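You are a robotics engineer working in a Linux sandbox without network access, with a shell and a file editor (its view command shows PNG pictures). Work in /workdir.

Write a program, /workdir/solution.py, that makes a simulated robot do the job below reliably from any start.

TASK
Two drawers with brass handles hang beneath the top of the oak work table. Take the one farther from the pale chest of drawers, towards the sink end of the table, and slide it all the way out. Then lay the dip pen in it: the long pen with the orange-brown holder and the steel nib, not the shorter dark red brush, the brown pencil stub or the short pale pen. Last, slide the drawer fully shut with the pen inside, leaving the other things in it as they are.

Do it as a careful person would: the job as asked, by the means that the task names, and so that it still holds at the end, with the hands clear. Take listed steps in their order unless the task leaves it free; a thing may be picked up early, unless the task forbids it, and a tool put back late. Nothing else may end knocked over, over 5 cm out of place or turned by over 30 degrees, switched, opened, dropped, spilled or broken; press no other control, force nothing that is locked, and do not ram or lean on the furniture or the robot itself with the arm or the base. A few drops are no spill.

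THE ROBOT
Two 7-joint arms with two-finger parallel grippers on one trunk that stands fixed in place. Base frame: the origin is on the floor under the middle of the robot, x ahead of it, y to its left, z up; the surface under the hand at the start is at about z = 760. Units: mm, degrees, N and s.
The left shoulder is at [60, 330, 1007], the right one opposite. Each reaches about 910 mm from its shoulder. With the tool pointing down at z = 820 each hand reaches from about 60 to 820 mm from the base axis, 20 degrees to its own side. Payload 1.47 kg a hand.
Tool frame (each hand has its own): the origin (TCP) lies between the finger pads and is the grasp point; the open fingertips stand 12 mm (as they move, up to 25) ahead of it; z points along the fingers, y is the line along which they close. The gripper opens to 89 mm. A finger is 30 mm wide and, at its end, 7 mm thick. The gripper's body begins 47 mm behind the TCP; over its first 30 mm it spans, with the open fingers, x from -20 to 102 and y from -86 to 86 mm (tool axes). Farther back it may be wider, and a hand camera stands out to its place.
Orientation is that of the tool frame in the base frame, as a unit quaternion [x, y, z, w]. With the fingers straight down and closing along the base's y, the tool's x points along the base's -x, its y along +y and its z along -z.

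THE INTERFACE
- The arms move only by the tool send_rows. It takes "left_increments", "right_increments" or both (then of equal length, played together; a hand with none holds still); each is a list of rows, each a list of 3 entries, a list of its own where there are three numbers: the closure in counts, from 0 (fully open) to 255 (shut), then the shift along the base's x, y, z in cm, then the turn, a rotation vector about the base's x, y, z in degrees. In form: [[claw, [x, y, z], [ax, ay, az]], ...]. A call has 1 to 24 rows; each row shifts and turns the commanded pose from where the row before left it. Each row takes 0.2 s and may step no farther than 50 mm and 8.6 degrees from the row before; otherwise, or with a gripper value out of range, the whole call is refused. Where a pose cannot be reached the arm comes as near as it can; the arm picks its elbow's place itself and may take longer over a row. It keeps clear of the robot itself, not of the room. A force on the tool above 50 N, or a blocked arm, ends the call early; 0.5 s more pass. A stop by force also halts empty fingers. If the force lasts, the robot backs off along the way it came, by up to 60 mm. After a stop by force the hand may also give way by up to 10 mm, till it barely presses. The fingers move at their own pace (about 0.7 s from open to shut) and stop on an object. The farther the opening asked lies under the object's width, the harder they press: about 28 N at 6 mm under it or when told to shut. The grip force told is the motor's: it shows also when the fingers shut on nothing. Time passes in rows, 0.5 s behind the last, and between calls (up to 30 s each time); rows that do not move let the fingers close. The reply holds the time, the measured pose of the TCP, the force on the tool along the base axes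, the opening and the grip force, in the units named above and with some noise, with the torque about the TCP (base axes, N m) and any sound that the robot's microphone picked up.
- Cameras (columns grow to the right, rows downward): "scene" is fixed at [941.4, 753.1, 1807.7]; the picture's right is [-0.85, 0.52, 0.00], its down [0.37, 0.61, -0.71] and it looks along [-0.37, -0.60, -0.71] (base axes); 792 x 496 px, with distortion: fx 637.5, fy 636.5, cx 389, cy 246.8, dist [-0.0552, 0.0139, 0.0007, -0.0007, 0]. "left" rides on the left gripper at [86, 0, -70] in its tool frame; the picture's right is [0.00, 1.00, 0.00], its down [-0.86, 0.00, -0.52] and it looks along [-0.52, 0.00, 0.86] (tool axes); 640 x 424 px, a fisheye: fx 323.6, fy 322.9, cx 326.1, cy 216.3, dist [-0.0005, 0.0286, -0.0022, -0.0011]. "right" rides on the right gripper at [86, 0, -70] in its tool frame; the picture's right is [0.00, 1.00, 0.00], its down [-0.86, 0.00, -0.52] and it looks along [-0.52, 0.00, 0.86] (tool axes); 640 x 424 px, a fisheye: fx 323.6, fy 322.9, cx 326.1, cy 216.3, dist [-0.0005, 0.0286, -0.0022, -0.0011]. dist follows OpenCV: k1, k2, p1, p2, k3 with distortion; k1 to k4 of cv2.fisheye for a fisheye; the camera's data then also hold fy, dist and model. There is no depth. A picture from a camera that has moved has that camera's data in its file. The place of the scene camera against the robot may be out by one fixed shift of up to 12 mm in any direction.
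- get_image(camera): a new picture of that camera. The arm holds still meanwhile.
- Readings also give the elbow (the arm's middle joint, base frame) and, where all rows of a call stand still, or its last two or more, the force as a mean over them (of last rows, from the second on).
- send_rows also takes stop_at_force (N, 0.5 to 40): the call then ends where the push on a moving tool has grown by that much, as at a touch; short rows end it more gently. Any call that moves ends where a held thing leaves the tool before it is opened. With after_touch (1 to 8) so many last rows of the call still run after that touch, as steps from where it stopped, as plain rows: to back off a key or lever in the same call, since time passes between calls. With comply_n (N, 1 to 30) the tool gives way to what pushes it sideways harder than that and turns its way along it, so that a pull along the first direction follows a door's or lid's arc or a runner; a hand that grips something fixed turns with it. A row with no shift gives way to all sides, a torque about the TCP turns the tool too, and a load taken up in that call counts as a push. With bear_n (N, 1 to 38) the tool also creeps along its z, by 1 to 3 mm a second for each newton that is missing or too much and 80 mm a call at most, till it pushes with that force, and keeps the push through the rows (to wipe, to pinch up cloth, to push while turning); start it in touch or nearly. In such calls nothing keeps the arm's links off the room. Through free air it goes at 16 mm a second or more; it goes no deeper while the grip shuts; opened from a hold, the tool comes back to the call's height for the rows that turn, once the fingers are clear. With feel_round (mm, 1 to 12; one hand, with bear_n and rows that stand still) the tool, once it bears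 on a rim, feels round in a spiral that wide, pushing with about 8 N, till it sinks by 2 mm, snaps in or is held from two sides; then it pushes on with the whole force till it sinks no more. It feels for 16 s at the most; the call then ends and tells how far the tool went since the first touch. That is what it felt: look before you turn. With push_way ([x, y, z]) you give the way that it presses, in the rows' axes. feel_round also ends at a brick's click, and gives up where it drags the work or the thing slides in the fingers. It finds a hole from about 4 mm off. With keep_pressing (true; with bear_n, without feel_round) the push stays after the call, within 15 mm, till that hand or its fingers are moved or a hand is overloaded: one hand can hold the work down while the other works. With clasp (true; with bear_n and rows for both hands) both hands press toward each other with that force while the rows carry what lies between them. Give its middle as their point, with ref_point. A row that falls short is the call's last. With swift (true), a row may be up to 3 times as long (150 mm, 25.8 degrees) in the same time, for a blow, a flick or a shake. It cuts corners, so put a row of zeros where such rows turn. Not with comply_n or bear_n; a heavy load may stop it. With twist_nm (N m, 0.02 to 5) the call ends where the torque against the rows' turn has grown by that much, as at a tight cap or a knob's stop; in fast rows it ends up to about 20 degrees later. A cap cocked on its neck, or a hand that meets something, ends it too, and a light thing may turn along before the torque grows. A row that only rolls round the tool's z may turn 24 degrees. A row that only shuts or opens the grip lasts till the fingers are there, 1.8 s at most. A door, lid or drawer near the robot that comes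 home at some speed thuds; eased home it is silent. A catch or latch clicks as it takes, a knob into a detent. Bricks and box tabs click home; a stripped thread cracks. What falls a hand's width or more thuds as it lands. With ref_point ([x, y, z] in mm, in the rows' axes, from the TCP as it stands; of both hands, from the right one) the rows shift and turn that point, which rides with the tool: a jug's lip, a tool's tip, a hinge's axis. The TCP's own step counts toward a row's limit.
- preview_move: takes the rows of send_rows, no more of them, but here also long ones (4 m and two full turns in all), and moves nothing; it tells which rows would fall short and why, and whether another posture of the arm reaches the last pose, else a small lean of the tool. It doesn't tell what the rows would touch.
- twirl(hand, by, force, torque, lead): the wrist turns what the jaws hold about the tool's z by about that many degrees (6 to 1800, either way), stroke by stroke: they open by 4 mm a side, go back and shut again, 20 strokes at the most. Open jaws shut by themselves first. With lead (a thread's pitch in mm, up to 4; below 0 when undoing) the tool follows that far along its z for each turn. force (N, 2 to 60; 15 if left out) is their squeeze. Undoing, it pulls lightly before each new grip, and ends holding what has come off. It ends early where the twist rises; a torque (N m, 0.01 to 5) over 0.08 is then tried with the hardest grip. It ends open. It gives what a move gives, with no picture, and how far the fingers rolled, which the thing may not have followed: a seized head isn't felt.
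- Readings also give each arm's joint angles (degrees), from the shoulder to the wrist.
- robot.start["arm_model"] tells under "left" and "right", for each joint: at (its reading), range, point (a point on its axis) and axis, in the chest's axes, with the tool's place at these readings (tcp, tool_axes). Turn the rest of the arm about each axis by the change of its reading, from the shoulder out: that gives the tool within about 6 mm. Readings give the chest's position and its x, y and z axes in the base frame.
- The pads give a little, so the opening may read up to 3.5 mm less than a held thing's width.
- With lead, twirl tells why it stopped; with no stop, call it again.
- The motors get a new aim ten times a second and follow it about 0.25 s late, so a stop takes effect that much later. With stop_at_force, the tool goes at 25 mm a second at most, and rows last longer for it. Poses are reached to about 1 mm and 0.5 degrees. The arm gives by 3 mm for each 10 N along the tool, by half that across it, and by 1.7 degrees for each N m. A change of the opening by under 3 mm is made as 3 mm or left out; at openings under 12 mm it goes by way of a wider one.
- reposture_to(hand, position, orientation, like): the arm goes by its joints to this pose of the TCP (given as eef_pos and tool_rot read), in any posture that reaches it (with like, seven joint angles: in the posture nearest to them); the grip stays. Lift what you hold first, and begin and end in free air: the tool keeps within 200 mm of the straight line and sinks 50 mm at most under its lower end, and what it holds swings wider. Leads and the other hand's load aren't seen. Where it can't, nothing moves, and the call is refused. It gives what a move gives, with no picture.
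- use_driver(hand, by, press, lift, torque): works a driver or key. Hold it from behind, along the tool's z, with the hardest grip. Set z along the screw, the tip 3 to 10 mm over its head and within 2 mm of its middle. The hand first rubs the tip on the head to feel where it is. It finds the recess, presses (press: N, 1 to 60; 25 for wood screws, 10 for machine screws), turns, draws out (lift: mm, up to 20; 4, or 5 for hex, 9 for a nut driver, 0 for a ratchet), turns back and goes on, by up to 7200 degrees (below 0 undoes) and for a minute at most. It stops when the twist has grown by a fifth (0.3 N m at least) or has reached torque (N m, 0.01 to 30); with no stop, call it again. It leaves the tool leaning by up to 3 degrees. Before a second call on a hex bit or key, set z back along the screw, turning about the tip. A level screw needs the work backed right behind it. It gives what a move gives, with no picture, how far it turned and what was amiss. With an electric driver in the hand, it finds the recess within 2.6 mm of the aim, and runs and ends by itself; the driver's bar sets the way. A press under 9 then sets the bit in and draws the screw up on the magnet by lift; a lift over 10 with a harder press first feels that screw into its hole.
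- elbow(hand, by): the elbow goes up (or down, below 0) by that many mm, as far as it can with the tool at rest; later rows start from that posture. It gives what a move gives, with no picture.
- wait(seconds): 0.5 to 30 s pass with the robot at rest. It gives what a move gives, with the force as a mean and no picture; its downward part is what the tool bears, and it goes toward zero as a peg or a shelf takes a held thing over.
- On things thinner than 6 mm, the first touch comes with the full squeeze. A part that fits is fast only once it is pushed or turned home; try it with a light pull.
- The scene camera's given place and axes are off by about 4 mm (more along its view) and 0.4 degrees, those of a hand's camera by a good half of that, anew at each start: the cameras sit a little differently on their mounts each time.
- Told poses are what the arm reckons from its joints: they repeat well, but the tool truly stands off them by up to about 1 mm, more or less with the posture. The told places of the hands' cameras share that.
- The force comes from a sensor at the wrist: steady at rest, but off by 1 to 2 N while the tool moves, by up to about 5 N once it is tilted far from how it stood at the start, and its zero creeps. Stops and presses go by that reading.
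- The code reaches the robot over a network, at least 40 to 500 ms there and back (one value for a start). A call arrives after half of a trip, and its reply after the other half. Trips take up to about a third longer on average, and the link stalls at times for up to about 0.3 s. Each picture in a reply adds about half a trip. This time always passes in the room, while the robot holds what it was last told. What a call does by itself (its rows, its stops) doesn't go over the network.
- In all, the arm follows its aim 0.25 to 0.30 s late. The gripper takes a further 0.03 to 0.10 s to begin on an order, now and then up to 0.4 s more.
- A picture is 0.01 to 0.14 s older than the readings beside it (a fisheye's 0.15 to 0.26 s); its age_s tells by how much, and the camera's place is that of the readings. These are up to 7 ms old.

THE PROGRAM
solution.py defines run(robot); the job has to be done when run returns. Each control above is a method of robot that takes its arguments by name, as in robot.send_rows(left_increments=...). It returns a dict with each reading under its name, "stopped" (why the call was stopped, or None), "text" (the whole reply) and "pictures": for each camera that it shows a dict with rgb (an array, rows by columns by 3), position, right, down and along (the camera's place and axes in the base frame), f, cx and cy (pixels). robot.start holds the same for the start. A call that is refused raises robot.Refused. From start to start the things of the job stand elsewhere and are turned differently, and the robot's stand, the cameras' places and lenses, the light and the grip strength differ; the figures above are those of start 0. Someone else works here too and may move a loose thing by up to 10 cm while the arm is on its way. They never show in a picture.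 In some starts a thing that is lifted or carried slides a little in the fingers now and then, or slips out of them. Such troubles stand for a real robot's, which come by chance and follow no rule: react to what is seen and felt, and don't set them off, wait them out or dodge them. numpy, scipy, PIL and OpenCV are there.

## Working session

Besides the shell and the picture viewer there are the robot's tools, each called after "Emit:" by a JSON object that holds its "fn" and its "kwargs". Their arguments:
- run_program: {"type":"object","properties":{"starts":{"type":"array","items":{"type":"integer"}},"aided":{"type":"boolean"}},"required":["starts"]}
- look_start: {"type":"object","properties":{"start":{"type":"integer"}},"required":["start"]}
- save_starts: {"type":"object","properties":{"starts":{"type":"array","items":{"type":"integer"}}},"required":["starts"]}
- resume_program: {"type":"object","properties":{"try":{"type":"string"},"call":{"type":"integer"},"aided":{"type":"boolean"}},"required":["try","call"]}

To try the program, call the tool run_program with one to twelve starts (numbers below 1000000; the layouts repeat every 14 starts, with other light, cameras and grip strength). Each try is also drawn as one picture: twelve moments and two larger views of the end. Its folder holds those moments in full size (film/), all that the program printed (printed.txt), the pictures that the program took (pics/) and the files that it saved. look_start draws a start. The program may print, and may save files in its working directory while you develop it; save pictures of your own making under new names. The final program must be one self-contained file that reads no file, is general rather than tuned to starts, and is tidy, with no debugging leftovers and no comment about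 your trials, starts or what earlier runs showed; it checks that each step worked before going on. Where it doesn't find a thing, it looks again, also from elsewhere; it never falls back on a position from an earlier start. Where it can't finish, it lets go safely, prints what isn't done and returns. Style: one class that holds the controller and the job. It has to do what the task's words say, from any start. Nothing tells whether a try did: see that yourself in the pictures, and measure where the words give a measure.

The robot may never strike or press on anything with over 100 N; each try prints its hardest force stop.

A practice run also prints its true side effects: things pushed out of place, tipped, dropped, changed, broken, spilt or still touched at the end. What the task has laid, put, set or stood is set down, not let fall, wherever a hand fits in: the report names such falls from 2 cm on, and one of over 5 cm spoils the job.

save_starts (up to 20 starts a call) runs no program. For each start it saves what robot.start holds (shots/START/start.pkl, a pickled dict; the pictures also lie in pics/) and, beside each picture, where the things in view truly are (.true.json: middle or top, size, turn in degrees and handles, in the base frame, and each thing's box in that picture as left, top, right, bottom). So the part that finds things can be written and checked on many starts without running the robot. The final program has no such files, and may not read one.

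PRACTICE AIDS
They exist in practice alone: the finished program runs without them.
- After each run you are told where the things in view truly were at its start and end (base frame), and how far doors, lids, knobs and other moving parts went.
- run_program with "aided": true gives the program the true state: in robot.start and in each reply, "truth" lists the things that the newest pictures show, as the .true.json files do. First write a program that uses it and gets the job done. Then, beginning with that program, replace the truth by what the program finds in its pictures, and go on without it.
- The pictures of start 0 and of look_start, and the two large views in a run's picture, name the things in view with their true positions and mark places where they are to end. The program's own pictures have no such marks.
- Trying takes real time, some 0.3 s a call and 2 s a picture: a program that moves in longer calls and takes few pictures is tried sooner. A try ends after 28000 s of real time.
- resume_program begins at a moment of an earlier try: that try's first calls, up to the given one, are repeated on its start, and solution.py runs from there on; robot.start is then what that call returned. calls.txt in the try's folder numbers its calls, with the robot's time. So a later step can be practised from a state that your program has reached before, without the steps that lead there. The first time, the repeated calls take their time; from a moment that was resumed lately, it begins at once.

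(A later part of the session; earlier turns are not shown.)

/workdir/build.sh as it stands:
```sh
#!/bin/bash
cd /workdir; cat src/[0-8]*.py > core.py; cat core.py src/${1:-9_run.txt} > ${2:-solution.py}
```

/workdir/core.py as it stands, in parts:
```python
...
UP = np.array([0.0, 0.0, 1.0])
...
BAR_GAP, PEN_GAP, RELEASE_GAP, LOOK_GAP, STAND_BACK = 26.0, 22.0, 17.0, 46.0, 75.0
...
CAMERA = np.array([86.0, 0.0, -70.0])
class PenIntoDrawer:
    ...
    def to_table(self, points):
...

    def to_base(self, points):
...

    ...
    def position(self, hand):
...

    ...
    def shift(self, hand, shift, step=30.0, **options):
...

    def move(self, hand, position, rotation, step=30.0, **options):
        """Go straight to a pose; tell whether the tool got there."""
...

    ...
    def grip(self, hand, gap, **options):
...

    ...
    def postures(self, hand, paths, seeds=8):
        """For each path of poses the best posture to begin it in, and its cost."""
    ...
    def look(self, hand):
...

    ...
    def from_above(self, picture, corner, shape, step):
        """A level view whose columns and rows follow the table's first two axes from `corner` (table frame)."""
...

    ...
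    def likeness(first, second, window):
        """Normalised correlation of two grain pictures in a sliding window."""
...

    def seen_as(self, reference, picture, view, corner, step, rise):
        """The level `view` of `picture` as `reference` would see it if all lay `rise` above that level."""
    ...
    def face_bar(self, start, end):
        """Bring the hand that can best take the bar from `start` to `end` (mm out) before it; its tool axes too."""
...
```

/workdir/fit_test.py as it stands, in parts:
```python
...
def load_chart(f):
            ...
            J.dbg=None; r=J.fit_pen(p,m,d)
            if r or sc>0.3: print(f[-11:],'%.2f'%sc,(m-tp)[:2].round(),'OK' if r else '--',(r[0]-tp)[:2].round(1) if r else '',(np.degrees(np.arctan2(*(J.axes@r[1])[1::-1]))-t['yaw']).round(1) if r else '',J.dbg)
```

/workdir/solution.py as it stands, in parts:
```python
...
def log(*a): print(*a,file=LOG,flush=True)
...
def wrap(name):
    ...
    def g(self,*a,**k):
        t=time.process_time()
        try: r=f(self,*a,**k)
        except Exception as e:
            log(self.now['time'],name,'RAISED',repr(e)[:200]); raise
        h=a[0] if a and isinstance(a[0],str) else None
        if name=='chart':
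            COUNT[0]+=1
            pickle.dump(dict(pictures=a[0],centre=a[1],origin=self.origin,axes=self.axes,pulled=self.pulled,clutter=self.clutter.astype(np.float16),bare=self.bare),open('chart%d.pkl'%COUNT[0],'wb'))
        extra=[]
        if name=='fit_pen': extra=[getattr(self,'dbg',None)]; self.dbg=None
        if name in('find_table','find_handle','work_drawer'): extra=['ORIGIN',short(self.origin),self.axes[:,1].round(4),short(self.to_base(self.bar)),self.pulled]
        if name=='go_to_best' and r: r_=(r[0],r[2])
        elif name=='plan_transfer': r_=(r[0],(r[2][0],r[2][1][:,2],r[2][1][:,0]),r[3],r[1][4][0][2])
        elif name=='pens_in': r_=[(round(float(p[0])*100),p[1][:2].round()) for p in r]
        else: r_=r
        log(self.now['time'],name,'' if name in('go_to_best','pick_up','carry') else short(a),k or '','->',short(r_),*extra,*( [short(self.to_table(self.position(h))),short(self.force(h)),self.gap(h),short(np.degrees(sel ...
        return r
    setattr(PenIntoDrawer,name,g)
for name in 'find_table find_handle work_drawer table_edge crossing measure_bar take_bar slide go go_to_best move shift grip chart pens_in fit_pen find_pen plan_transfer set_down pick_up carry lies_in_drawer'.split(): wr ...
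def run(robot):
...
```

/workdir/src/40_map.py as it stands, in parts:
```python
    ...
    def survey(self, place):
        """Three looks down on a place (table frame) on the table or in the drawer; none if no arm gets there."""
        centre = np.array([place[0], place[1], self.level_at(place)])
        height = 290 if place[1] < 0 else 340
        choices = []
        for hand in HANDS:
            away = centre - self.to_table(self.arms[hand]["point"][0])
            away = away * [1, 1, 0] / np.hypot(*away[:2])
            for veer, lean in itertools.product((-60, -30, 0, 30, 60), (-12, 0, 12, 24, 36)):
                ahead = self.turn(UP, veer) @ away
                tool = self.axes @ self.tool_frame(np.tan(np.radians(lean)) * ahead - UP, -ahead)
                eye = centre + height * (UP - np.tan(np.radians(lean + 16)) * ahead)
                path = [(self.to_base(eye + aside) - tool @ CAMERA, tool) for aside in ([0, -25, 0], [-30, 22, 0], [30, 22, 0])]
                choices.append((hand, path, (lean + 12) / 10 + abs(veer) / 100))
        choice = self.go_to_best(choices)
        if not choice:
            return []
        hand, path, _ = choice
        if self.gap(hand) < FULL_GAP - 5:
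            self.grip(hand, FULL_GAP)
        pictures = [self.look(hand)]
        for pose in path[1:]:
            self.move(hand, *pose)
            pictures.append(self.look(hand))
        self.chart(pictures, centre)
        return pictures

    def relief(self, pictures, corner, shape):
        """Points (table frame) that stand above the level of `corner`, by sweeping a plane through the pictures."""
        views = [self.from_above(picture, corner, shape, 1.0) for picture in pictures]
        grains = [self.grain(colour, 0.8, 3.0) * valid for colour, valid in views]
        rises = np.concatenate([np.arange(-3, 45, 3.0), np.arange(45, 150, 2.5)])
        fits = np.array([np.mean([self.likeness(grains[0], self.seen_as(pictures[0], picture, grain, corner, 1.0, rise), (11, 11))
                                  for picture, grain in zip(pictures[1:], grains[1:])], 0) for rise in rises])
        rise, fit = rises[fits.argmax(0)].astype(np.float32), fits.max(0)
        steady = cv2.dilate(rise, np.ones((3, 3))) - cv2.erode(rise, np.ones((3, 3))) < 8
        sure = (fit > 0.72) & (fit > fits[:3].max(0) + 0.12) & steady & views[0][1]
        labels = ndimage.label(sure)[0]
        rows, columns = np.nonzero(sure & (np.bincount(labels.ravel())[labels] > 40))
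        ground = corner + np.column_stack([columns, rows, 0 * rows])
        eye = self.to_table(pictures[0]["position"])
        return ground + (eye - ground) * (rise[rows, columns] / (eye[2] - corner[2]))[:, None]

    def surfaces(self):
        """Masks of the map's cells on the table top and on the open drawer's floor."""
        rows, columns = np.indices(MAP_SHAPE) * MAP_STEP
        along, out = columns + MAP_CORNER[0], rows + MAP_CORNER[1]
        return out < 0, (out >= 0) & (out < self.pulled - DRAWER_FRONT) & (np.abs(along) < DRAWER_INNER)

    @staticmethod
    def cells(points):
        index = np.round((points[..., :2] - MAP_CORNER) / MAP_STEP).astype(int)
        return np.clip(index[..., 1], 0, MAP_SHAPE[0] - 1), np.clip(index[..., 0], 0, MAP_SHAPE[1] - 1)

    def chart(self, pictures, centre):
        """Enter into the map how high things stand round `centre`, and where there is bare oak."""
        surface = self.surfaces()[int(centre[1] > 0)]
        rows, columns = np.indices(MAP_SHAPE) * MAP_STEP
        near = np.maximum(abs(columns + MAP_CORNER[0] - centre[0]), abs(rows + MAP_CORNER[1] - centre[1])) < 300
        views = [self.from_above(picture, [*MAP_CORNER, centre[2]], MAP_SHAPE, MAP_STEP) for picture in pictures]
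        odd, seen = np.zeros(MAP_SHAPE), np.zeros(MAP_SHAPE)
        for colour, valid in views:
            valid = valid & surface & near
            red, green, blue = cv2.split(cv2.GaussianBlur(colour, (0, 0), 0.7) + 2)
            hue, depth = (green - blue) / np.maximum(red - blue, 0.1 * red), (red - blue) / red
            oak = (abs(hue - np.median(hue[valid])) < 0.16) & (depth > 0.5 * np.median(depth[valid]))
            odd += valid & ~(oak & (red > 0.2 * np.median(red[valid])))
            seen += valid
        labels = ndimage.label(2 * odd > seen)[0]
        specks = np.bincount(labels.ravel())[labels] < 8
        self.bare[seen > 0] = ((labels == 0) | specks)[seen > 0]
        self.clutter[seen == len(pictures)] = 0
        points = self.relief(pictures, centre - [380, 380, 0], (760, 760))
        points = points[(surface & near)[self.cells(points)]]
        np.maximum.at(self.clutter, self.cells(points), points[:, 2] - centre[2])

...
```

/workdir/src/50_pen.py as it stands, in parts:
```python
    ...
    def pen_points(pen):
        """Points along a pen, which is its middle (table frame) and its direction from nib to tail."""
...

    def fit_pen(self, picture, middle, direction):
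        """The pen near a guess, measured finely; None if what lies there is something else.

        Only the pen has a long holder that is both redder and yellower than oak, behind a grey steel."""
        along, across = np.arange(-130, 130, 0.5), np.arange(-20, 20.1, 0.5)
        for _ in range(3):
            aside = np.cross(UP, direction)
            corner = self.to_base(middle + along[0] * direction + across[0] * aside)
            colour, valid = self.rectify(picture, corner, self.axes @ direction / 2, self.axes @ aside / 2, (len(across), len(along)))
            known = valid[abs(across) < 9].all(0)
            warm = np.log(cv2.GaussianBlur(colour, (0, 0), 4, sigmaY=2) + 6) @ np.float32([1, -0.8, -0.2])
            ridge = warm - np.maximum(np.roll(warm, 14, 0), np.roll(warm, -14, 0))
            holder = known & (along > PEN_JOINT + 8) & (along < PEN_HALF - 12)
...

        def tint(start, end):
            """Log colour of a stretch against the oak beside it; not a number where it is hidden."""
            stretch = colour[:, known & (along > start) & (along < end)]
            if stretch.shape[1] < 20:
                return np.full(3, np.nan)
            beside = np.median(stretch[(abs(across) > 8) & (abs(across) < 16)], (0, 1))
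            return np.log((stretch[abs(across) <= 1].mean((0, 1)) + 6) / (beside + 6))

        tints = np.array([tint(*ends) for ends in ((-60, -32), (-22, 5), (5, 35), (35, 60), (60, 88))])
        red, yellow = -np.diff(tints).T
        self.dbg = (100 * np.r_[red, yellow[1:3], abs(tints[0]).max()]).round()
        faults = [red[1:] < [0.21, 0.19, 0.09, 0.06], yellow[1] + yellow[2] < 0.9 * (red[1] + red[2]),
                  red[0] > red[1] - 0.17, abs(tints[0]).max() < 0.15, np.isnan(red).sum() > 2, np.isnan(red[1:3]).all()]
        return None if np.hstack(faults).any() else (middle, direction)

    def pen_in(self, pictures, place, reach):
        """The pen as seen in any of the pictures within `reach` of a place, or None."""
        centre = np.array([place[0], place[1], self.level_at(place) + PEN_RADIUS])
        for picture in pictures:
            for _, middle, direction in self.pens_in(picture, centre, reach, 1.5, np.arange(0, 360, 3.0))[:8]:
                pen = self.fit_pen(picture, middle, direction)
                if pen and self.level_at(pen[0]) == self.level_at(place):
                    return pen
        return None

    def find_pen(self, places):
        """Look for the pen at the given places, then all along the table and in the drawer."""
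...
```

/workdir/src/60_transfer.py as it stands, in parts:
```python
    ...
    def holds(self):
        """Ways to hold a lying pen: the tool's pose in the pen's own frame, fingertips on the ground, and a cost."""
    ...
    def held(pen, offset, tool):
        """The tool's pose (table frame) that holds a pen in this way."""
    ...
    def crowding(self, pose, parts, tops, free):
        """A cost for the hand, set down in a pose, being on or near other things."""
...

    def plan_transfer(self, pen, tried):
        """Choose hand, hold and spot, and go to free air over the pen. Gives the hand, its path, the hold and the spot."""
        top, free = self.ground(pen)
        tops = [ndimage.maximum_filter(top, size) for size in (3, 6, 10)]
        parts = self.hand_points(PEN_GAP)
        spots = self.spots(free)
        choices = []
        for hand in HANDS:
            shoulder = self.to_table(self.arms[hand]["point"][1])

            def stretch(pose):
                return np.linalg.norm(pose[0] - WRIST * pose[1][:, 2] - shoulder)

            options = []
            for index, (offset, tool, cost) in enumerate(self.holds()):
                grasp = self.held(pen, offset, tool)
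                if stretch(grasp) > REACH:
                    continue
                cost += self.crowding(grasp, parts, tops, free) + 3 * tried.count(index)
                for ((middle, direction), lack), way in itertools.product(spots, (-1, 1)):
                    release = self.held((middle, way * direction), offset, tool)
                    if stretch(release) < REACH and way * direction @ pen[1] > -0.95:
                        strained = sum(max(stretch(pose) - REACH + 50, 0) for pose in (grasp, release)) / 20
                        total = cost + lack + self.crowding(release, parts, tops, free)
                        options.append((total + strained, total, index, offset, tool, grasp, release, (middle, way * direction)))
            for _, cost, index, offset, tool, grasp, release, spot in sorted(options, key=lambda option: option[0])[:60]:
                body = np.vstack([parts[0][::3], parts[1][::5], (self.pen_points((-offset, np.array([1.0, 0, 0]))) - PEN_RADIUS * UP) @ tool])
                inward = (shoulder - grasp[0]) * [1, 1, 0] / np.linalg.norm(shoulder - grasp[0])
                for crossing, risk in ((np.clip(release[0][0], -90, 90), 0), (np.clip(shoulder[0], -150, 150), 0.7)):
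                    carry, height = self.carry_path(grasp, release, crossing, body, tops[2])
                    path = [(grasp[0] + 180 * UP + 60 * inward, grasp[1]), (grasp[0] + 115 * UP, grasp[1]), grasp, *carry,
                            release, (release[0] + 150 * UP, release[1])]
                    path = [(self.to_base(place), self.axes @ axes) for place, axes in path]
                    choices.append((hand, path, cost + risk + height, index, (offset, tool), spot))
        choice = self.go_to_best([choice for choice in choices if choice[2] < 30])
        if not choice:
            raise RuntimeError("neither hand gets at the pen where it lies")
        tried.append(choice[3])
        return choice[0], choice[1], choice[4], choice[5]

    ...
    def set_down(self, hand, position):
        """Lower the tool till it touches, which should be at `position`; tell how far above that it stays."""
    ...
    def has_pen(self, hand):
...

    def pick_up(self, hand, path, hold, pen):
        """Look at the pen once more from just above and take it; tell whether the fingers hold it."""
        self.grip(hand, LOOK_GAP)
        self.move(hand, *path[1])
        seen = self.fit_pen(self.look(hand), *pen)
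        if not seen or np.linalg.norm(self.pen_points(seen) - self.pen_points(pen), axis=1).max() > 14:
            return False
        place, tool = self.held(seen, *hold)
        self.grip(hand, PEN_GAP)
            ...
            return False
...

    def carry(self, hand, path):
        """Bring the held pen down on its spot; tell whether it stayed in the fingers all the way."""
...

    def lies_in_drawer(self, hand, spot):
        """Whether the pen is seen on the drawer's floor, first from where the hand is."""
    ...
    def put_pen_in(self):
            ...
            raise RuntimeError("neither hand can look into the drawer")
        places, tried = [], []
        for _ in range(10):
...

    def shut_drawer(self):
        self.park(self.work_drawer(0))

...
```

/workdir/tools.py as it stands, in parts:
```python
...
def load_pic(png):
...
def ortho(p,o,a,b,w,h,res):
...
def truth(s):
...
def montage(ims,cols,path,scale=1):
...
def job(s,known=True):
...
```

View /tmp/a.png

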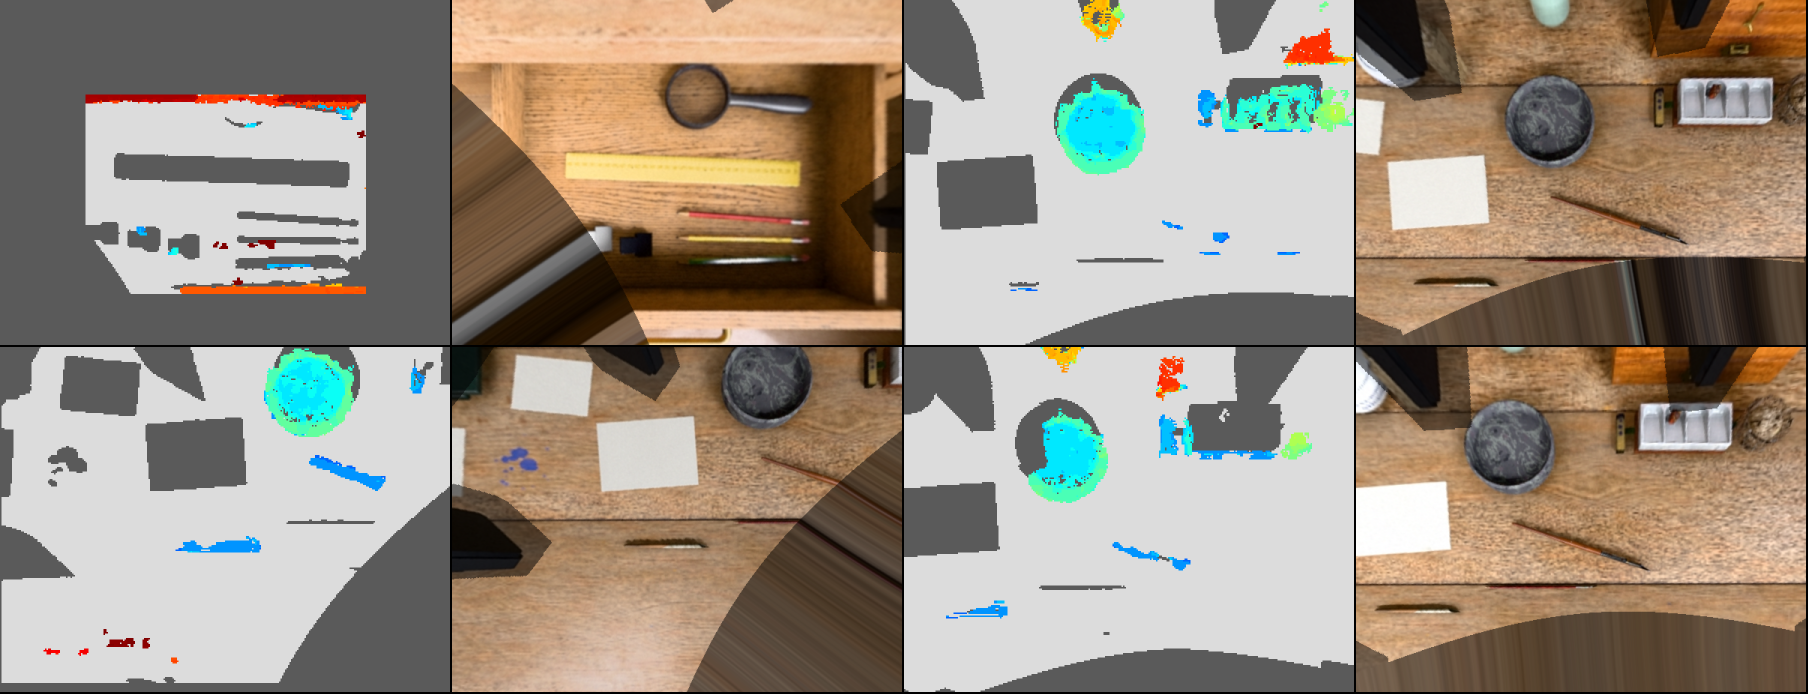

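```bash
cd /workdir && python3 - <<'E'
def sub(f,a,b):
    s=open(f).read(); assert s.count(a)==1,(f,a,s.count(a)); open(f,'w').write(s.replace(a,b))
f='src/40_map.py'
s=open(f).read()
i=s.index('    def relief('); j=s.index('    def surfaces(')
s=s[:i]+'''    def relief(self, pictures, corner, shape):
        """Points (table frame) that stand above the level of `corner`, by sweeping a plane through the pictures."""
        views = [self.from_above(picture, corner, shape, 1.0) for picture in pictures]
        grains = [self.grain(colour, 0.8, 3.0) for colour, _ in views]
        clear = [cv2.erode(valid.astype(np.uint8), np.ones((13, 13)), borderValue=0) for _, valid in views]
        rises = np.concatenate([np.arange(-3, 45, 3.0), np.arange(45, 140, 2.5)])
        points = []
        for mine, reference in enumerate(pictures):
            fits, counts = np.zeros((2, len(rises), *shape), np.float32)
            for (level, rise), (other, picture) in itertools.product(enumerate(rises), enumerate(pictures)):
                if other != mine:
                    grain, seen = (self.seen_as(reference, picture, view[other], corner, 1.0, rise) for view in (grains, clear))
                    fits[level] += seen * self.likeness(grains[mine], grain, (11, 11))
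                    counts[level] += seen
            flat = (fits[:3] / np.maximum(counts[:3], 1)).max(0)
            fits = np.where(counts > 1, fits / (counts + 0.3), 0)
            rise, fit = rises[fits.argmax(0)].astype(np.float32), fits.max(0)
            steady = cv2.dilate(rise, np.ones((3, 3))) - cv2.erode(rise, np.ones((3, 3))) < 8
            sure = (fit > 0.66) & (fit > flat + 0.06) & steady & (clear[mine] > 0) & (counts[1] > 0)
            labels = ndimage.label(sure)[0]
            rows, columns = np.nonzero(sure & (np.bincount(labels.ravel())[labels] > 40))
            ground = corner + np.column_stack([columns, rows, 0 * rows])
            eye = self.to_table(reference["position"])
            points.append(ground + (eye - ground) * (rise[rows, columns] / (eye[2] - corner[2]))[:, None])
        return points

'''+s[j:]
open(f,'w').write(s)
sub(f,'''        points = self.relief(pictures, centre - [380, 380, 0], (760, 760))
''','''        points = np.vstack(self.relief(pictures, centre - [340, 340, 0], (680, 680)))
''')
sub(f,'''                path = [(self.to_base(eye + aside) - tool @ CAMERA, tool) for aside in ([0, -25, 0], [-30, 22, 0], [30, 22, 0])]
                choices.append((hand, path, (lean + 12) / 10 + abs(veer) / 100))''','''                eyes = [eye + on * ahead + by * np.cross(UP, ahead) for on, by in ((-45, 0), (-12, -38), (12, 36), (50, -8))]
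                path = [(self.to_base(eye) - tool @ CAMERA, tool) for eye in eyes]
                choices.append((hand, path, (lean + 12) / 10 + self.random.random()))''')
sub(f,'"""Three looks','"""Four looks')
sub(f,'''            valid = valid & surface & near
''','''            valid = valid & surface & near
            if not valid.any():
                continue
''')
sub(f,'''(red > 0.2 * np.median(red[valid])))''','''(red > 0.45 * cv2.medianBlur(red.clip(0, 255).astype(np.uint8), 25)))''')
sub(f,'self.clutter[seen == len(pictures)] = 0','self.clutter[seen > 2] = 0')
f='src/50_pen.py'
s=open(f).read()
i=s.index('        def tint(start, end):'); j=s.index('    def pen_in(')
s=s[:i]+'''        def tint(start, end):
            """Log colours of a stretch and of the ground beside it; not numbers where it is hidden."""
            stretch = colour[:, known & (along > start) & (along < end)] + 6
            if stretch.shape[1] < 20:
                return np.full((2, 3), np.nan)
            beside = np.median(stretch[(abs(across) > 8) & (abs(across) < 16)], (0, 1))
            return np.log([stretch[abs(across) <= 1].mean((0, 1)), beside])

        own, beside = np.stack([tint(*ends) for ends in ((-60, -32), (-22, 5), (5, 35), (35, 60), (60, 88))], 1)
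        oak = np.median(-np.diff(np.log(picture["rgb"][picture["mask"] > 0] + 6.0)), 0)
        (red, yellow), redder = (-np.diff(own) - oak).T, -np.diff(own - beside)[:, 0]
        self.dbg = (100 * np.r_[red, yellow[1:3], redder[1:], abs(own - beside)[0].max()]).round()
        faults = [np.isnan(red).sum() > hidden, redder[1:] < [0.21, 0.19, 0.09, 0.06], red[1:3] < 0.17,
                  yellow[1:3] < 0.85 * red[1:3], red[0] > red[1] - 0.17, abs(own - beside)[0].max() < 0.15]
        return None if np.hstack(faults).any() else (middle, direction)

'''+s[j:]
s=s.replace('def fit_pen(self, picture, middle, direction):','def fit_pen(self, picture, middle, direction, hidden=0):')
s=s.replace('''behind a grey steel."""''','''behind a grey steel.
        Of the five stretches that are checked, `hidden` may be out of sight."""''')
open(f,'w').write(s)
sub('src/60_transfer.py','self.fit_pen(self.look(hand), *pen)','self.fit_pen(self.look(hand), *pen, hidden=2)')
E
./build.sh 9_log.txt;python3 fit_test.py runs/006_start0/chart{2,4,5}.pkl | grep -v "5[4-7]\.\] --"; sed -i 's/if r or sc>0.3/if r or sc>0.16/' fit_test.py; python3 fit_test.py runs/006_start0/chart4.pkl
```

```text
/chart2.pkl 0.49 [2. 4.] OK [1.2 2.6] -0.2 [  3.  46.  41.  34.  25. 104.  85.  42.  38.  31.  24. 114.]
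/chart2.pkl 0.17 [  97. -119.] OK [  94.9 -118.7] 161.8 [ 3. 29. 25. 24. 19. 27. 22. 28. 29. 34. 25. 38.]
/chart2.pkl 0.47 [-3.  1.] OK [0.8 2.1] -0.7 [-1. 44. 40. 36. 29. 82. 75. 39. 37. 33. 28. 96.]
/chart2.pkl 0.18 [  98. -119.] OK [  94.9 -119.4] 161.6 [ 3. 33. 30. 30. 25. 33. 29. 32. 40. 36. 31. 37.]
/chart4.pkl 0.48 [-0.  3.] OK [-0.9  1.7] -0.6 [  1.  45.  39.  32.  28. 106.  82.  41.  36.  29.  27.  89.]
/chart4.pkl 0.18 [  97. -119.] OK [  94.2 -119.5] 161.9 [ 2. 33. 29. 27. 22. 34. 28. 32. 33. 37. 29. 37.]
/chart4.pkl 0.48 [-6. -0.] OK [-1.8  1.2] -1.0 [-2. 43. 39. 34. 29. 87. 67. 38. 36. 31. 27. 90.]
/chart4.pkl 0.20 [ 109. -121.] OK [  94.2 -119.8] 161.5 [ 2. 34. 33. 33. 28. 35. 33. 33. 47. 48. 42. 38.]
/chart5.pkl 0.49 [0. 3.] OK [2.  2.7] -0.7 [  2.  46.  40.  32.  23. 108.  79.  42.  38.  30.  23.  91.]
/chart5.pkl 0.17 [ 100. -120.] OK [  97.6 -118.7] 161.6 [ 1. 30. 26. 26. 21. 27. 22. 31. 31. 38. 28. 33.]
/chart5.pkl 0.48 [-1.  1.] OK [0.2 1.6] -1.2 [ 1. 44. 41. 36. 30. 95. 74. 39. 38. 32. 29. 77.]
/chart5.pkl 0.22 [ 110. -120.] OK [  97.1 -119.6] 161.5 [ 2. 34. 32. 33. 28. 37. 33. 33. 40. 42. 35. 39.]
/chart4.pkl 0.54 [-47.  56.] --   [-3. 77. 83. 86. 47. 18. 18. 80. 86. 88. 49. 54.]
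/chart4.pkl 0.48 [-0.  3.] OK [-0.9  1.7] -0.6 [  1.  45.  39.  32.  28. 106.  82.  41.  36.  29.  27.  89.]
/chart4.pkl 0.36 [-102.   56.] --   [ 1. 62. 85. 82. 69. 18. 14. 64. 87. 84. 72. 29.]
/chart4.pkl 0.19 [-67. -20.] --   [-2. 28. 32. 40. 44. 32. 46. 27. 30. 37. 41.  2.]
/chart4.pkl 0.18 [-200.   85.] --   [-1. 15. 20. 24.  4. 68. 88. 15. 20. 24.  4.  4.]
/chart4.pkl 0.18 [  97. -119.] OK [  94.2 -119.5] 161.9 [ 2. 33. 29. 27. 22. 34. 28. 32. 33. 37. 29. 37.]
/chart4.pkl 0.17 [-240.   85.] --   [  1.  22.  21.  14.   3. 100.  94.  22.  21.  15.   2.  12.]
/chart4.pkl 0.49 [-38.  55.] --   [-2. 66. 66. 69. 41. 10.  1. 68. 68. 71. 43. 48.]
/chart4.pkl 0.48 [-6. -0.] OK [-1.8  1.2] -1.0 [-2. 43. 39. 34. 29. 87. 67. 38. 36. 31. 27. 90.]
/chart4.pkl 0.43 [-90.  55.] --   [ 1. 57. 65. 69. 53.  3.  0. 59. 66. 71. 55. 25.]
/chart4.pkl 0.21 [-60. -18.] --   [-1. 29. 35. 38. 43. 22. 35. 27. 32. 35. 38.  3.]
/chart4.pkl 0.20 [ 109. -121.] OK [  94.2 -119.8] 161.5 [ 2. 34. 33. 33. 28. 35. 33. 33. 47. 48. 42. 38.]
/chart4.pkl 0.16 [ 153. -121.] --   [ 2. 28. 32. 34. 35. 28. 39. 41. 47. 48. 34.  5.]
```

```bash
cd /workdir && python3 - <<'E'
from fit_test import *
ims=[]
for f in ['runs/006_start0/chart2.pkl','runs/006_start0/chart4.pkl']:
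    J,c,s=load_chart(f); tp=J.to_table(truth(0)['dip pen']['centre'])
    for p in c['pictures']:
        m=J.to_base(tp+[94.5,-119,0]); d=J.axes[:,0]; e=np.cross([0,0,1],d)
        ims.append(ortho(p,m-130*d-25*e,d,e,520,100,0.5))
montage(ims,3,'/tmp/a.png')
E
```

```text
(no output)
```

View /tmp/a.png

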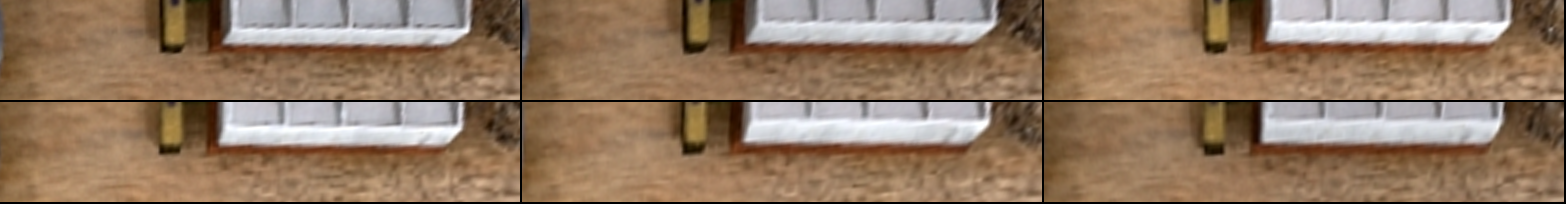

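```bash
cd /workdir && python3 - <<'E'
def sub(f,a,b):
    s=open(f).read(); assert s.count(a)==1,(f,a,s.count(a)); open(f,'w').write(s.replace(a,b))
f='src/50_pen.py'
s=open(f).read()
i=s.index('        def tint(start, end):'); j=s.index('    def pen_in(')
s=s[:i]+'''        smooth = cv2.blur(colour, (9, 1)) + 6
        own = np.log(smooth[abs(across) <= 1].mean(0))
        beside = np.log(np.median(smooth[(abs(across) > 8) & (abs(across) < 16)], 0))
        oak = np.median(np.log(picture["rgb"][picture["mask"] > 0] + 6.0), 0)
        tints = np.column_stack([-np.diff(own - oak), -np.diff(own - beside)[:, 0], abs(own - beside).max(1)])
        stretches = [tints[known & (along > start) & (along < end)]
                     for start, end in ((-76, -31), (-22, 5), (5, 35), (35, 60), (60, 88))]
        red, yellow, redder, distinct = np.array([np.percentile(stretch, [50, 50, 50, 25], 0).diagonal() if len(stretch) > 24
                                                  else [np.nan] * 4 for stretch in stretches]).T
        self.dbg = (100 * np.r_[red, yellow[1:3], redder[1:], distinct[0]]).round()
        faults = [np.isnan(red).sum() > hidden, redder[1:] < [0.21, 0.19, 0.09, 0.06], red[1:3] < 0.17,
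                  yellow[1:3] < 0.85 * red[1:3], red[0] > red[1] - 0.17, distinct[0] < 0.15]
        return None if np.hstack(faults).any() else (middle, direction)

'''+s[j:]
open(f,'w').write(s)
f='src/60_transfer.py'
sub(f,'''        if not choice:
            raise RuntimeError("neither hand gets at the pen where it lies")
        tried.append(choice[3])
        return choice[0], choice[1], choice[4], choice[5]''','''        return choice and (choice[0], choice[1], *choice[3:])''')
sub(f,'''            for index, (offset, tool, cost) in enumerate(self.holds()):''','''            for offset, tool, cost in self.holds():''')
sub(f,'''                cost += self.crowding(grasp, parts, tops, free) + 3 * tried.count(index)
''','''                cost += self.crowding(grasp, parts, tops, free) + sum(2 * (abs(offset[0] - other) < 9) for other in failed)
''')
sub(f,'total, index, offset','total, offset')
sub(f,'for _, cost, index, offset','for _, cost, offset')
sub(f,'height, index, (offset, tool), spot','height, (offset, tool), spot')
sub(f,'def plan_transfer(self, pen, tried):\n        """Choose hand, hold and spot, and go to free air over the pen. Gives the hand, its path, the hold and the spot."""',
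 'def plan_transfer(self, pen, failed):\n        """Go to free air over the pen and give the hand, its path, the hold and the spot; None if there is no way.\n\n        Holds near the places along the pen that have `failed` before are avoided."""')
s=open(f).read()
i=s.index('        places, tried = [], []'); j=s.index('    def shut_drawer')
s=s[:i]+'''        places, failed = [], []
        for _ in range(12):
            pen = self.find_pen(places)
            places = [pen[0]]
            plan = self.plan_transfer(pen, failed)
            if not plan:
                continue
            hand, path, hold, spot = plan
            pen = self.confirm_pen(hand, path, pen)
            laid = pen and self.pick_up(hand, pen, hold) and self.carry(hand, path)
            places = [self.to_table(self.position(hand))]
            if pen:
                failed.append(hold[0][0])
                self.grip(hand, RELEASE_GAP)
                self.shift(hand, 30 * UP, step=5)
            self.rise(hand)
            if laid and self.lies_in_drawer(hand, spot):
                return
        raise RuntimeError("no hand gets the pen into the drawer")

'''+s[j:]
i=s.index('    def pick_up('); j=s.index('    def carry(')
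s=s[:i]+'''    def confirm_pen(self, hand, path, pen):
        """The pen as seen from just above it; None if it no longer lies there."""
        self.grip(hand, LOOK_GAP)
        self.move(hand, *path[1])
        seen = self.fit_pen(self.look(hand), *pen, hidden=2)
        return seen if seen and np.linalg.norm(self.pen_points(seen) - self.pen_points(pen), axis=1).max() < 14 else None

    def pick_up(self, hand, pen, hold):
        """Set the fingertips down on both sides of the pen and close them; tell whether they hold it."""
        place, tool = self.held(pen, *hold)
        self.grip(hand, PEN_GAP)
        self.move(hand, self.to_base(place + 100 * UP), self.axes @ tool)
        if self.set_down(hand, self.to_base(place)) > 16:
            return False
        self.grip(hand, 0)
        return self.has_pen(hand)

'''+s[j:]
open(f,'w').write(s)
sub('src/9_log.txt',"elif name=='plan_transfer':","elif name=='plan_transfer' and r:")
sub('src/9_log.txt',"'pick_up','carry')","'pick_up','carry','confirm_pen')")
sub('src/9_log.txt',"set_down pick_up","set_down confirm_pen pick_up")
E
./build.sh 9_log.txt; python3 fit_test.py runs/006_start0/chart4.pkl | grep -E "OK|-1[12].\.\]"; cat > lg.sh <<'E'
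#!/bin/bash
grep -vE "^\S+ (move|shift|grip|go|pens_in|go_to_best|crossing|table_edge) |fit_pen.*-> None" /workdir/runs/$1/log.txt | sed -E 's/ cpu [0-9.]+$//; s/\.0\b//g; s/, /,/g; s/dict,?//g; s/stopped in row/STOP/' | cut -c1-${2:-200}
E
chmod +x lg.sh
```

```text
/chart4.pkl 0.48 [-0.  3.] OK [-0.9  1.7] -0.6 [  4.  44.  41.  32.  27. 107.  96.  41.  37.  31.  27.  88.]
/chart4.pkl 0.18 [  97. -119.] --   [-1. 32. 29. 26. 22. 34. 28. 44. 42. 39. 34. 10.]
/chart4.pkl 0.48 [-6. -0.] OK [-1.8  1.2] -1.0 [-1. 42. 39. 34. 27. 91. 73. 39. 37. 32. 27. 89.]
/chart4.pkl 0.20 [ 109. -121.] --   [-3. 33. 32. 32. 27. 37. 34. 48. 48. 49. 43. 11.]
/chart4.pkl 0.16 [ 153. -121.] --   [ 0. 27. 32. 33. 34. 29. 39. 43. 48. 48. 48.  8.]
```

Emit:
{"fn": "run_program", "kwargs": {"starts": [4,5]}}

```text
start 4: the program ran to its end; ended at 328 s after 158 calls; force stops 0; side effects: none; picture: runs/007_start4/film.png
truly, at the start (base frame, mm): pen drawer middle [906.0, -128.0, 665.0], slid to 0.0 (shut 0.0, open 320.0); dip pen middle [731.0, -646.0, 764.0], turned 130.0 degrees; brown pencil stub middle [470.0, -470.0, 762.0], turned -135.0 degrees; fine red brush middle [513.0, -513.0, 761.0], turned -135.0 degrees; quill pen middle [379.0, -604.0, 763.0], turned -135.0 degrees; slant palette middle [784.0, -525.0, 772.0], turned -135.0 degrees; gilt ink stick middle [727.0, -580.0, 764.0], turned -135.0 degrees; wooden cover middle [782.0, -526.0, 763.0], turned -135.0 degrees; gamboge lump middle [782.0, -542.0, 776.0], turned -135.0 degrees; slate inkstone middle [612.0, -661.0, 770.0], turned -135.0 degrees; natural sponge middle [849.0, -459.0, 779.0]
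truly, at the end (base frame, mm): pen drawer middle [680.0, 98.0, 665.0], slid to 320.0 (shut 0.0, open 320.0); dip pen middle [604.0, 84.0, 650.0], turned -135.0 degrees; pen drawer inside top [668.0, 110.0, 646.0], turned -135.0 degrees; bulldog clip jaw middle [537.0, 95.0, 657.0], turned to -0.0 degrees (shut 0.0, open 32.0); bulldog clip jaw middle [505.0, 51.0, 657.0], turned to -0.0 degrees (shut 0.0, open 32.0); bulldog clip jaw middle [570.0, 139.0, 657.0], turned to -0.0 degrees (shut 0.0, open 32.0); bulldog clip middle [535.0, 93.0, 651.0], turned -135.0 degrees; bulldog clip middle [503.0, 49.0, 651.0], turned -135.0 degrees; bulldog clip middle [568.0, 137.0, 651.0], turned -135.0 degrees; ruler middle [682.0, 110.0, 647.0], turned -133.0 degrees; pencil middle [694.0, 212.0, 650.0], turned -131.0 degrees; magnifying glass middle [795.0, 96.0, 655.0], turned -130.0 degrees; pencil middle [674.0, 231.0, 650.0], turned -134.0 degrees; pencil middle [654.0, 251.0, 650.0], turned -137.0 degrees
truly, parts that move: pen drawer slides from 0 (shut) to 320 (open) mm: 0 at the start, 0 to 320 on the way, 320 at the end; supply drawer slides from 0 (shut) to 320 (open) mm: 0 at the start, 0 to 0 on the way, 0 at the end; embosser lever turns from 0 (shut) to 50 (open) degrees: -0 at the start, -0 to -0 on the way, -0 at the end; bulldog clip jaw turns from 0 (shut) to 32 (open) degrees: -0 at the start, -0 to -0 on the way, -0 at the end; bulldog clip jaw turns from 0 (shut) to 32 (open) degrees: -0 at the start, -0 to -0 on the way, -0 at the end; bulldog clip jaw turns from 0 (shut) to 32 (open) degrees: -0 at the start, -0 to -0 on the way, -0 at the end; bulldog clip jaw turns from 0 (shut) to 32 (open) degrees: -0 at the start, -0 to -0 on the way, -0 at the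 end; right ribbon tab turns from 0 (shut) to 50 (open) degrees: -1 at the start, -1 to -1 on the way, -1 at the end
Not done: shutting the drawer (neither arm can follow the drawer's handle).

start 5: the program ran to its end; ended at 211 s after 99 calls; force stops 0; side effects: none; picture: runs/007_start5/film.png
truly, at the start (base frame, mm): pen drawer middle [836.0, -199.0, 665.0], slid to 0.0 (shut 0.0, open 320.0); dip pen middle [662.0, -533.0, 764.0], turned -136.0 degrees; brown pencil stub middle [400.0, -541.0, 762.0], turned -135.0 degrees; fine red brush middle [442.0, -583.0, 761.0], turned -135.0 degrees; slant palette middle [714.0, -596.0, 772.0], turned -135.0 degrees; natural sponge middle [778.0, -530.0, 779.0]; wooden cover middle [712.0, -597.0, 763.0], turned -135.0 degrees; cut glass dish middle [780.0, -528.0, 774.0], turned -135.0 degrees; gamboge lump middle [711.0, -612.0, 776.0], turned -135.0 degrees; gilt ink stick middle [656.0, -651.0, 764.0], turned -135.0 degrees; right ribbon tab middle [668.0, -645.0, 763.0], turned to -1.0 degrees (shut 0.0, open 50.0); quill pen middle [308.0, -675.0, 763.0], turned -135.0 degrees; watercolour block middle [861.0, -316.0, 765.0], turned -132.0 degrees; brass hook middle [762.0, -636.0, 812.0], turned to -0.0 degrees (shut 0.0, open 80.0); slate inkstone middle [541.0, -732.0, 770.0], turned -135.0 degrees; brass drawer pull middle [765.0, -627.0, 779.0], turned to 0.0 degrees (shut 0.0, open 85.0)
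truly, at the end (base frame, mm): pen drawer middle [609.0, 27.0, 665.0], slid to 320.0 (shut 0.0, open 320.0); dip pen middle [532.0, 13.0, 650.0], turned -135.0 degrees; pen drawer inside top [598.0, 39.0, 646.0], turned -135.0 degrees; bulldog clip jaw middle [467.0, 24.0, 657.0], turned to -0.0 degrees (shut 0.0, open 32.0); bulldog clip jaw middle [499.0, 68.0, 657.0], turned to -0.0 degrees (shut 0.0, open 32.0); bulldog clip middle [465.0, 22.0, 651.0], turned -135.0 degrees; bulldog clip middle [497.0, 66.0, 651.0], turned -135.0 degrees; bulldog clip jaw middle [434.0, -20.0, 657.0], turned to -0.0 degrees (shut 0.0, open 32.0); bulldog clip middle [432.0, -22.0, 651.0], turned -135.0 degrees; ruler middle [612.0, 39.0, 647.0], turned -133.0 degrees; pencil middle [623.0, 141.0, 650.0], turned -131.0 degrees; pencil middle [603.0, 161.0, 650.0], turned -134.0 degrees; magnifying glass middle [725.0, 25.0, 655.0], turned -130.0 degrees; pencil middle [583.0, 180.0, 650.0], turned -137.0 degrees
truly, parts that move: pen drawer slides from 0 (shut) to 320 (open) mm: 0 at the start, 0 to 320 on the way, 320 at the end; right ribbon tab turns from 0 (shut) to 50 (open) degrees: -1 at the start, -1 to -1 on the way, -1 at the end; brass hook turns from 0 (shut) to 80 (open) degrees: -0 at the start, -0 to -0 on the way, -0 at the end; brass drawer pull turns from 0 (shut) to 85 (open) degrees: 0 at the start, 0 to 0 on the way, 0 at the end; bulldog clip jaw turns from 0 (shut) to 32 (open) degrees: -0 at the start, -0 to -0 on the way, -0 at the end; bulldog clip jaw turns from 0 (shut) to 32 (open) degrees: -0 at the start, -0 to -0 on the way, -0 at the end; bulldog clip jaw turns from 0 (shut) to 32 (open) degrees: -0 at the start, -0 to -0 on the way, -0 at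 the end; bulldog clip jaw turns from 0 (shut) to 32 (open) degrees: -0 at the start, -0 to -0 on the way, -0 at the end
Not done: shutting the drawer (neither arm can follow the drawer's handle).
```

```bash
cd /workdir && ./lg.sh 007_start4 | tail -16; cat > /tmp/t.py <<'E'
import sys; sys.path.insert(0,'/workdir')
from tools import *
import core
for s in (4,8):
    J=job(s); J.pulled=320.; keep={}
    def gg(ch): keep['ch']=ch; return None
    J.go_to_best=gg
    try: J.face_bar(320.,0)
    except RuntimeError: pass
    for c in [c for c in keep['ch'] if c[0]==('left' if s==4 else 'right')][:6]:
        R=J.axes.T@c[1][0][1]
        print(s,c[0],R[:,2].round(2),R[:,0].round(1),[float(J.postures(c[0],[c[1][:k]],30)[1][0].round(1)) for k in range(1,7)])
E
python3 /tmp/t.py
```

```text
196.7 find_pen (([-483.4,-449.1,903.1]))  -> ([-485.7,-473.4,763.5],[0.09,1,0]) 
230.3 plan_transfer (([-485.7,-473.4,763.5],[0.09,1,0]),())  -> (right,([24.5,-0,24.1],[-0.21,0,-0.98],[-0.98,0,0.21]),([-60,136,649.5],[-1,-0,-0]),822.6) 
233.6 confirm_pen   -> None [-484.2,-449.4,902.4] [0,0.3,0.1] 45.6 [0,56,-47,59,36,67,12] 
248.3 chart ((),[-484.2,-449.4,760])  -> None 
248.3 fit_pen ([-483.5,-472.1,763.5],[0.1,0.99,0])  -> ([-484.6,-474,763.5],[0.08,1,0]) [-4. 43. 42. 43. 31. 86. 91. 42. 36. 35. 30. 67.] 
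248.3 find_pen (([-484.2,-449.4,902.4]))  -> ([-484.6,-474,763.5],[0.08,1,0]) 
281.8 plan_transfer (([-484.6,-474,763.5],[0.08,1,0]),())  -> (right,([28.7,-0,25.4],[-0.41,0,-0.91],[-0.91,0,0.41]),([-60,136,649.5],[-1,-0,-0]),823.9) 
285.2 fit_pen ([-484.6,-474,763.5],[0.08,1,0]) {'hidden': 2} -> ([-482.6,-467.6,763.5],[0.08,1,0]) [-20.  29.  23.  14.   4.  70.  25.  46.  33.  24.  19.  71.] 
285.2 confirm_pen   -> ([-482.6,-467.6,763.5],[0.08,1,0]) [-482.2,-445.5,903.7] [-0.1,0.1,-0.2] 46.3 [-5,40,-22,81,4,39,27] 
296.4 set_down (right,[711.9,-621.4,788.9])  -> 0.4 [-480.3,-438.9,789.3] [0,0.2,0.2] 21.6 [-6,49,-20,86,6,26,28] STOP 20 (right hand): the force on the tool change
297.6 pick_up   -> True [-480.4,-438.9,789.3] [-0.2,0.1,-0.3] 6.4 [-6,49,-20,86,6,26,28] 
319.8 set_down (right,[581.1,61.8,674.9])  -> 0.6 [-88.5,135.1,675.5] [0.2,0.4,0.5] 6 [28,53,7,101,-10,3,-4] STOP 16 (right hand): the force on the tool change
319.8 carry   -> True [-88.5,135.1,675.5] [0.2,0.4,0.5] 6 [28,53,7,101,-10,3,-4] STOP 16 (right hand): the force on the tool change
327.8 fit_pen ([-57,136,649.5],[-1,0,0])  -> ([-59,135.2,649.5],[-1,0.01,0]) [ 4. 31. 33. 30. 22. 89. 71. 32. 33. 30. 21. 53.] 
327.8 lies_in_drawer (right,([-60,136,649.5],[-1,-0,-0]))  -> True [-88.8,135.2,909.8] [0.3,0.3,0.1] 88.8 [22,24,16,104,-5,29,-6] 
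327.8 work_drawer RAISED RuntimeError("neither arm can follow the drawer's handle")
4 left [-0.34 -0.94 -0.03] [-0.9  0.3  0. ] [2.2, 2.2, 2.3, inf, inf, inf]
4 left [-0.34 -0.94 -0.03] [ 0.9 -0.3  0. ] [1.2, 1.3, 1.3, inf, inf, inf]
4 left [-0.17 -0.98 -0.03] [-1.   0.2  0. ] [2.0, 2.0, 2.1, inf, inf, inf]
4 left [-0.17 -0.98 -0.03] [ 1.  -0.2  0. ] [1.0, 1.1, 1.2, inf, inf, inf]
4 left [ 0.   -1.   -0.03] [-1.  0.  0.] [1.9, 2.0, 2.0, inf, inf, inf]
4 left [ 0.   -1.   -0.03] [ 1. -0.  0.] [1.1, 1.1, 1.2, inf, inf, inf]
8 right [-0.34 -0.94 -0.03] [-0.9  0.3  0. ] [inf, inf, inf, inf, inf, inf]
8 right [-0.34 -0.94 -0.03] [ 0.9 -0.3  0. ] [inf, inf, inf, inf, inf, inf]
8 right [-0.17 -0.98 -0.03] [-1.   0.2  0. ] [inf, inf, inf, inf, inf, inf]
8 right [-0.17 -0.98 -0.03] [ 1.  -0.2  0. ] [inf, inf, inf, inf, inf, inf]
8 right [ 0.   -1.   -0.03] [-1.  0.  0.] [inf, inf, inf, inf, inf, inf]
8 right [ 0.   -1.   -0.03] [1. 0. 0.] [inf, inf, inf, inf, inf, inf]
```

```bash
cd /workdir && grep -E "fit_pen.*hidden" runs/007_start*/log.txt | cut -c1-260; ./lg.sh 007_start4 | grep -E "find_pen|plan_tr|confirm" | cut -c1-150 | head; python3 - <<'E'
from tools import *
fs=[f for f in sorted(glob.glob('runs/007_start4/pics/*right.png'))]
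ps=[load_pic(f) for f in fs]
sel=[f for f,p in zip(fs,ps) if p['position'][2]<1030][-6:]
print(sel)
montage([np.array(Image.open(f).convert('RGB')) for f in sel],3,'/tmp/a.png',0.8)
E
```

```text
runs/007_start4/log.txt:178.3 fit_pen (dict,[-485.7, -473.4, 763.5],[0.09, 1.0, 0.0]) {'hidden': 2} -> None [-19.  29.  17.   4.  -9.  55.  14.  45.  26.  14.   6.  72.]  cpu 0.0
runs/007_start4/log.txt:233.6 fit_pen (dict,[-485.7, -473.4, 763.5],[0.09, 1.0, 0.0]) {'hidden': 2} -> None [-20.  29.  17.   6.  -3.  56.  11.  45.  26.  17.  12.  69.]  cpu 0.0
runs/007_start4/log.txt:285.2 fit_pen (dict,[-484.6, -474.0, 763.5],[0.08, 1.0, 0.0]) {'hidden': 2} -> ([-482.6, -467.6, 763.5],[0.08, 1.0, 0.0]) [-20.  29.  23.  14.   4.  70.  25.  46.  33.  24.  19.  71.]  cpu 0.0
runs/007_start5/log.txt:165.4 fit_pen (dict,[-355.2, -338.3, 763.5],[-1.0, 0.03, 0.0]) {'hidden': 2} -> ([-355.2, -338.7, 763.5],[-1.0, 0.03, 0.0]) [  8.  36.  41.  30.  20.  75. 100.  36.  41.  32.  24. 123.]  cpu 0.0
152.2 find_pen (())  -> ([-485.7,-473.4,763.5],[0.09,1,0]) 
174.9 plan_transfer (([-485.7,-473.4,763.5],[0.09,1,0]),())  -> (right,([24.5,-0,24.1],[-0.21,0,-0.98],[-0.98,0,0.21]),([-60,136,649.5],[-1,-0,-0]),82
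178.3 confirm_pen   -> None [-483.4,-449.1,903.1] [-0.1,0,-0.3] 46.1 [-3,54,-39,59,28,65,15] 
196.7 find_pen (([-483.4,-449.1,903.1]))  -> ([-485.7,-473.4,763.5],[0.09,1,0]) 
230.3 plan_transfer (([-485.7,-473.4,763.5],[0.09,1,0]),())  -> (right,([24.5,-0,24.1],[-0.21,0,-0.98],[-0.98,0,0.21]),([-60,136,649.5],[-1,-0,-0]),82
233.6 confirm_pen   -> None [-484.2,-449.4,902.4] [0,0.3,0.1] 45.6 [0,56,-47,59,36,67,12] 
248.3 find_pen (([-484.2,-449.4,902.4]))  -> ([-484.6,-474,763.5],[0.08,1,0]) 
281.8 plan_transfer (([-484.6,-474,763.5],[0.08,1,0]),())  -> (right,([28.7,-0,25.4],[-0.41,0,-0.91],[-0.91,0,0.41]),([-60,136,649.5],[-1,-0,-0]),823.
285.2 confirm_pen   -> ([-482.6,-467.6,763.5],[0.08,1,0]) [-482.2,-445.5,903.7] [-0.1,0.1,-0.2] 46.3 [-5,40,-22,81,4,39,27] 
['runs/007_start4/pics/113_right.png', 'runs/007_start4/pics/141_right.png', 'runs/007_start4/pics/164_right.png', 'runs/007_start4/pics/184_right.png']
```

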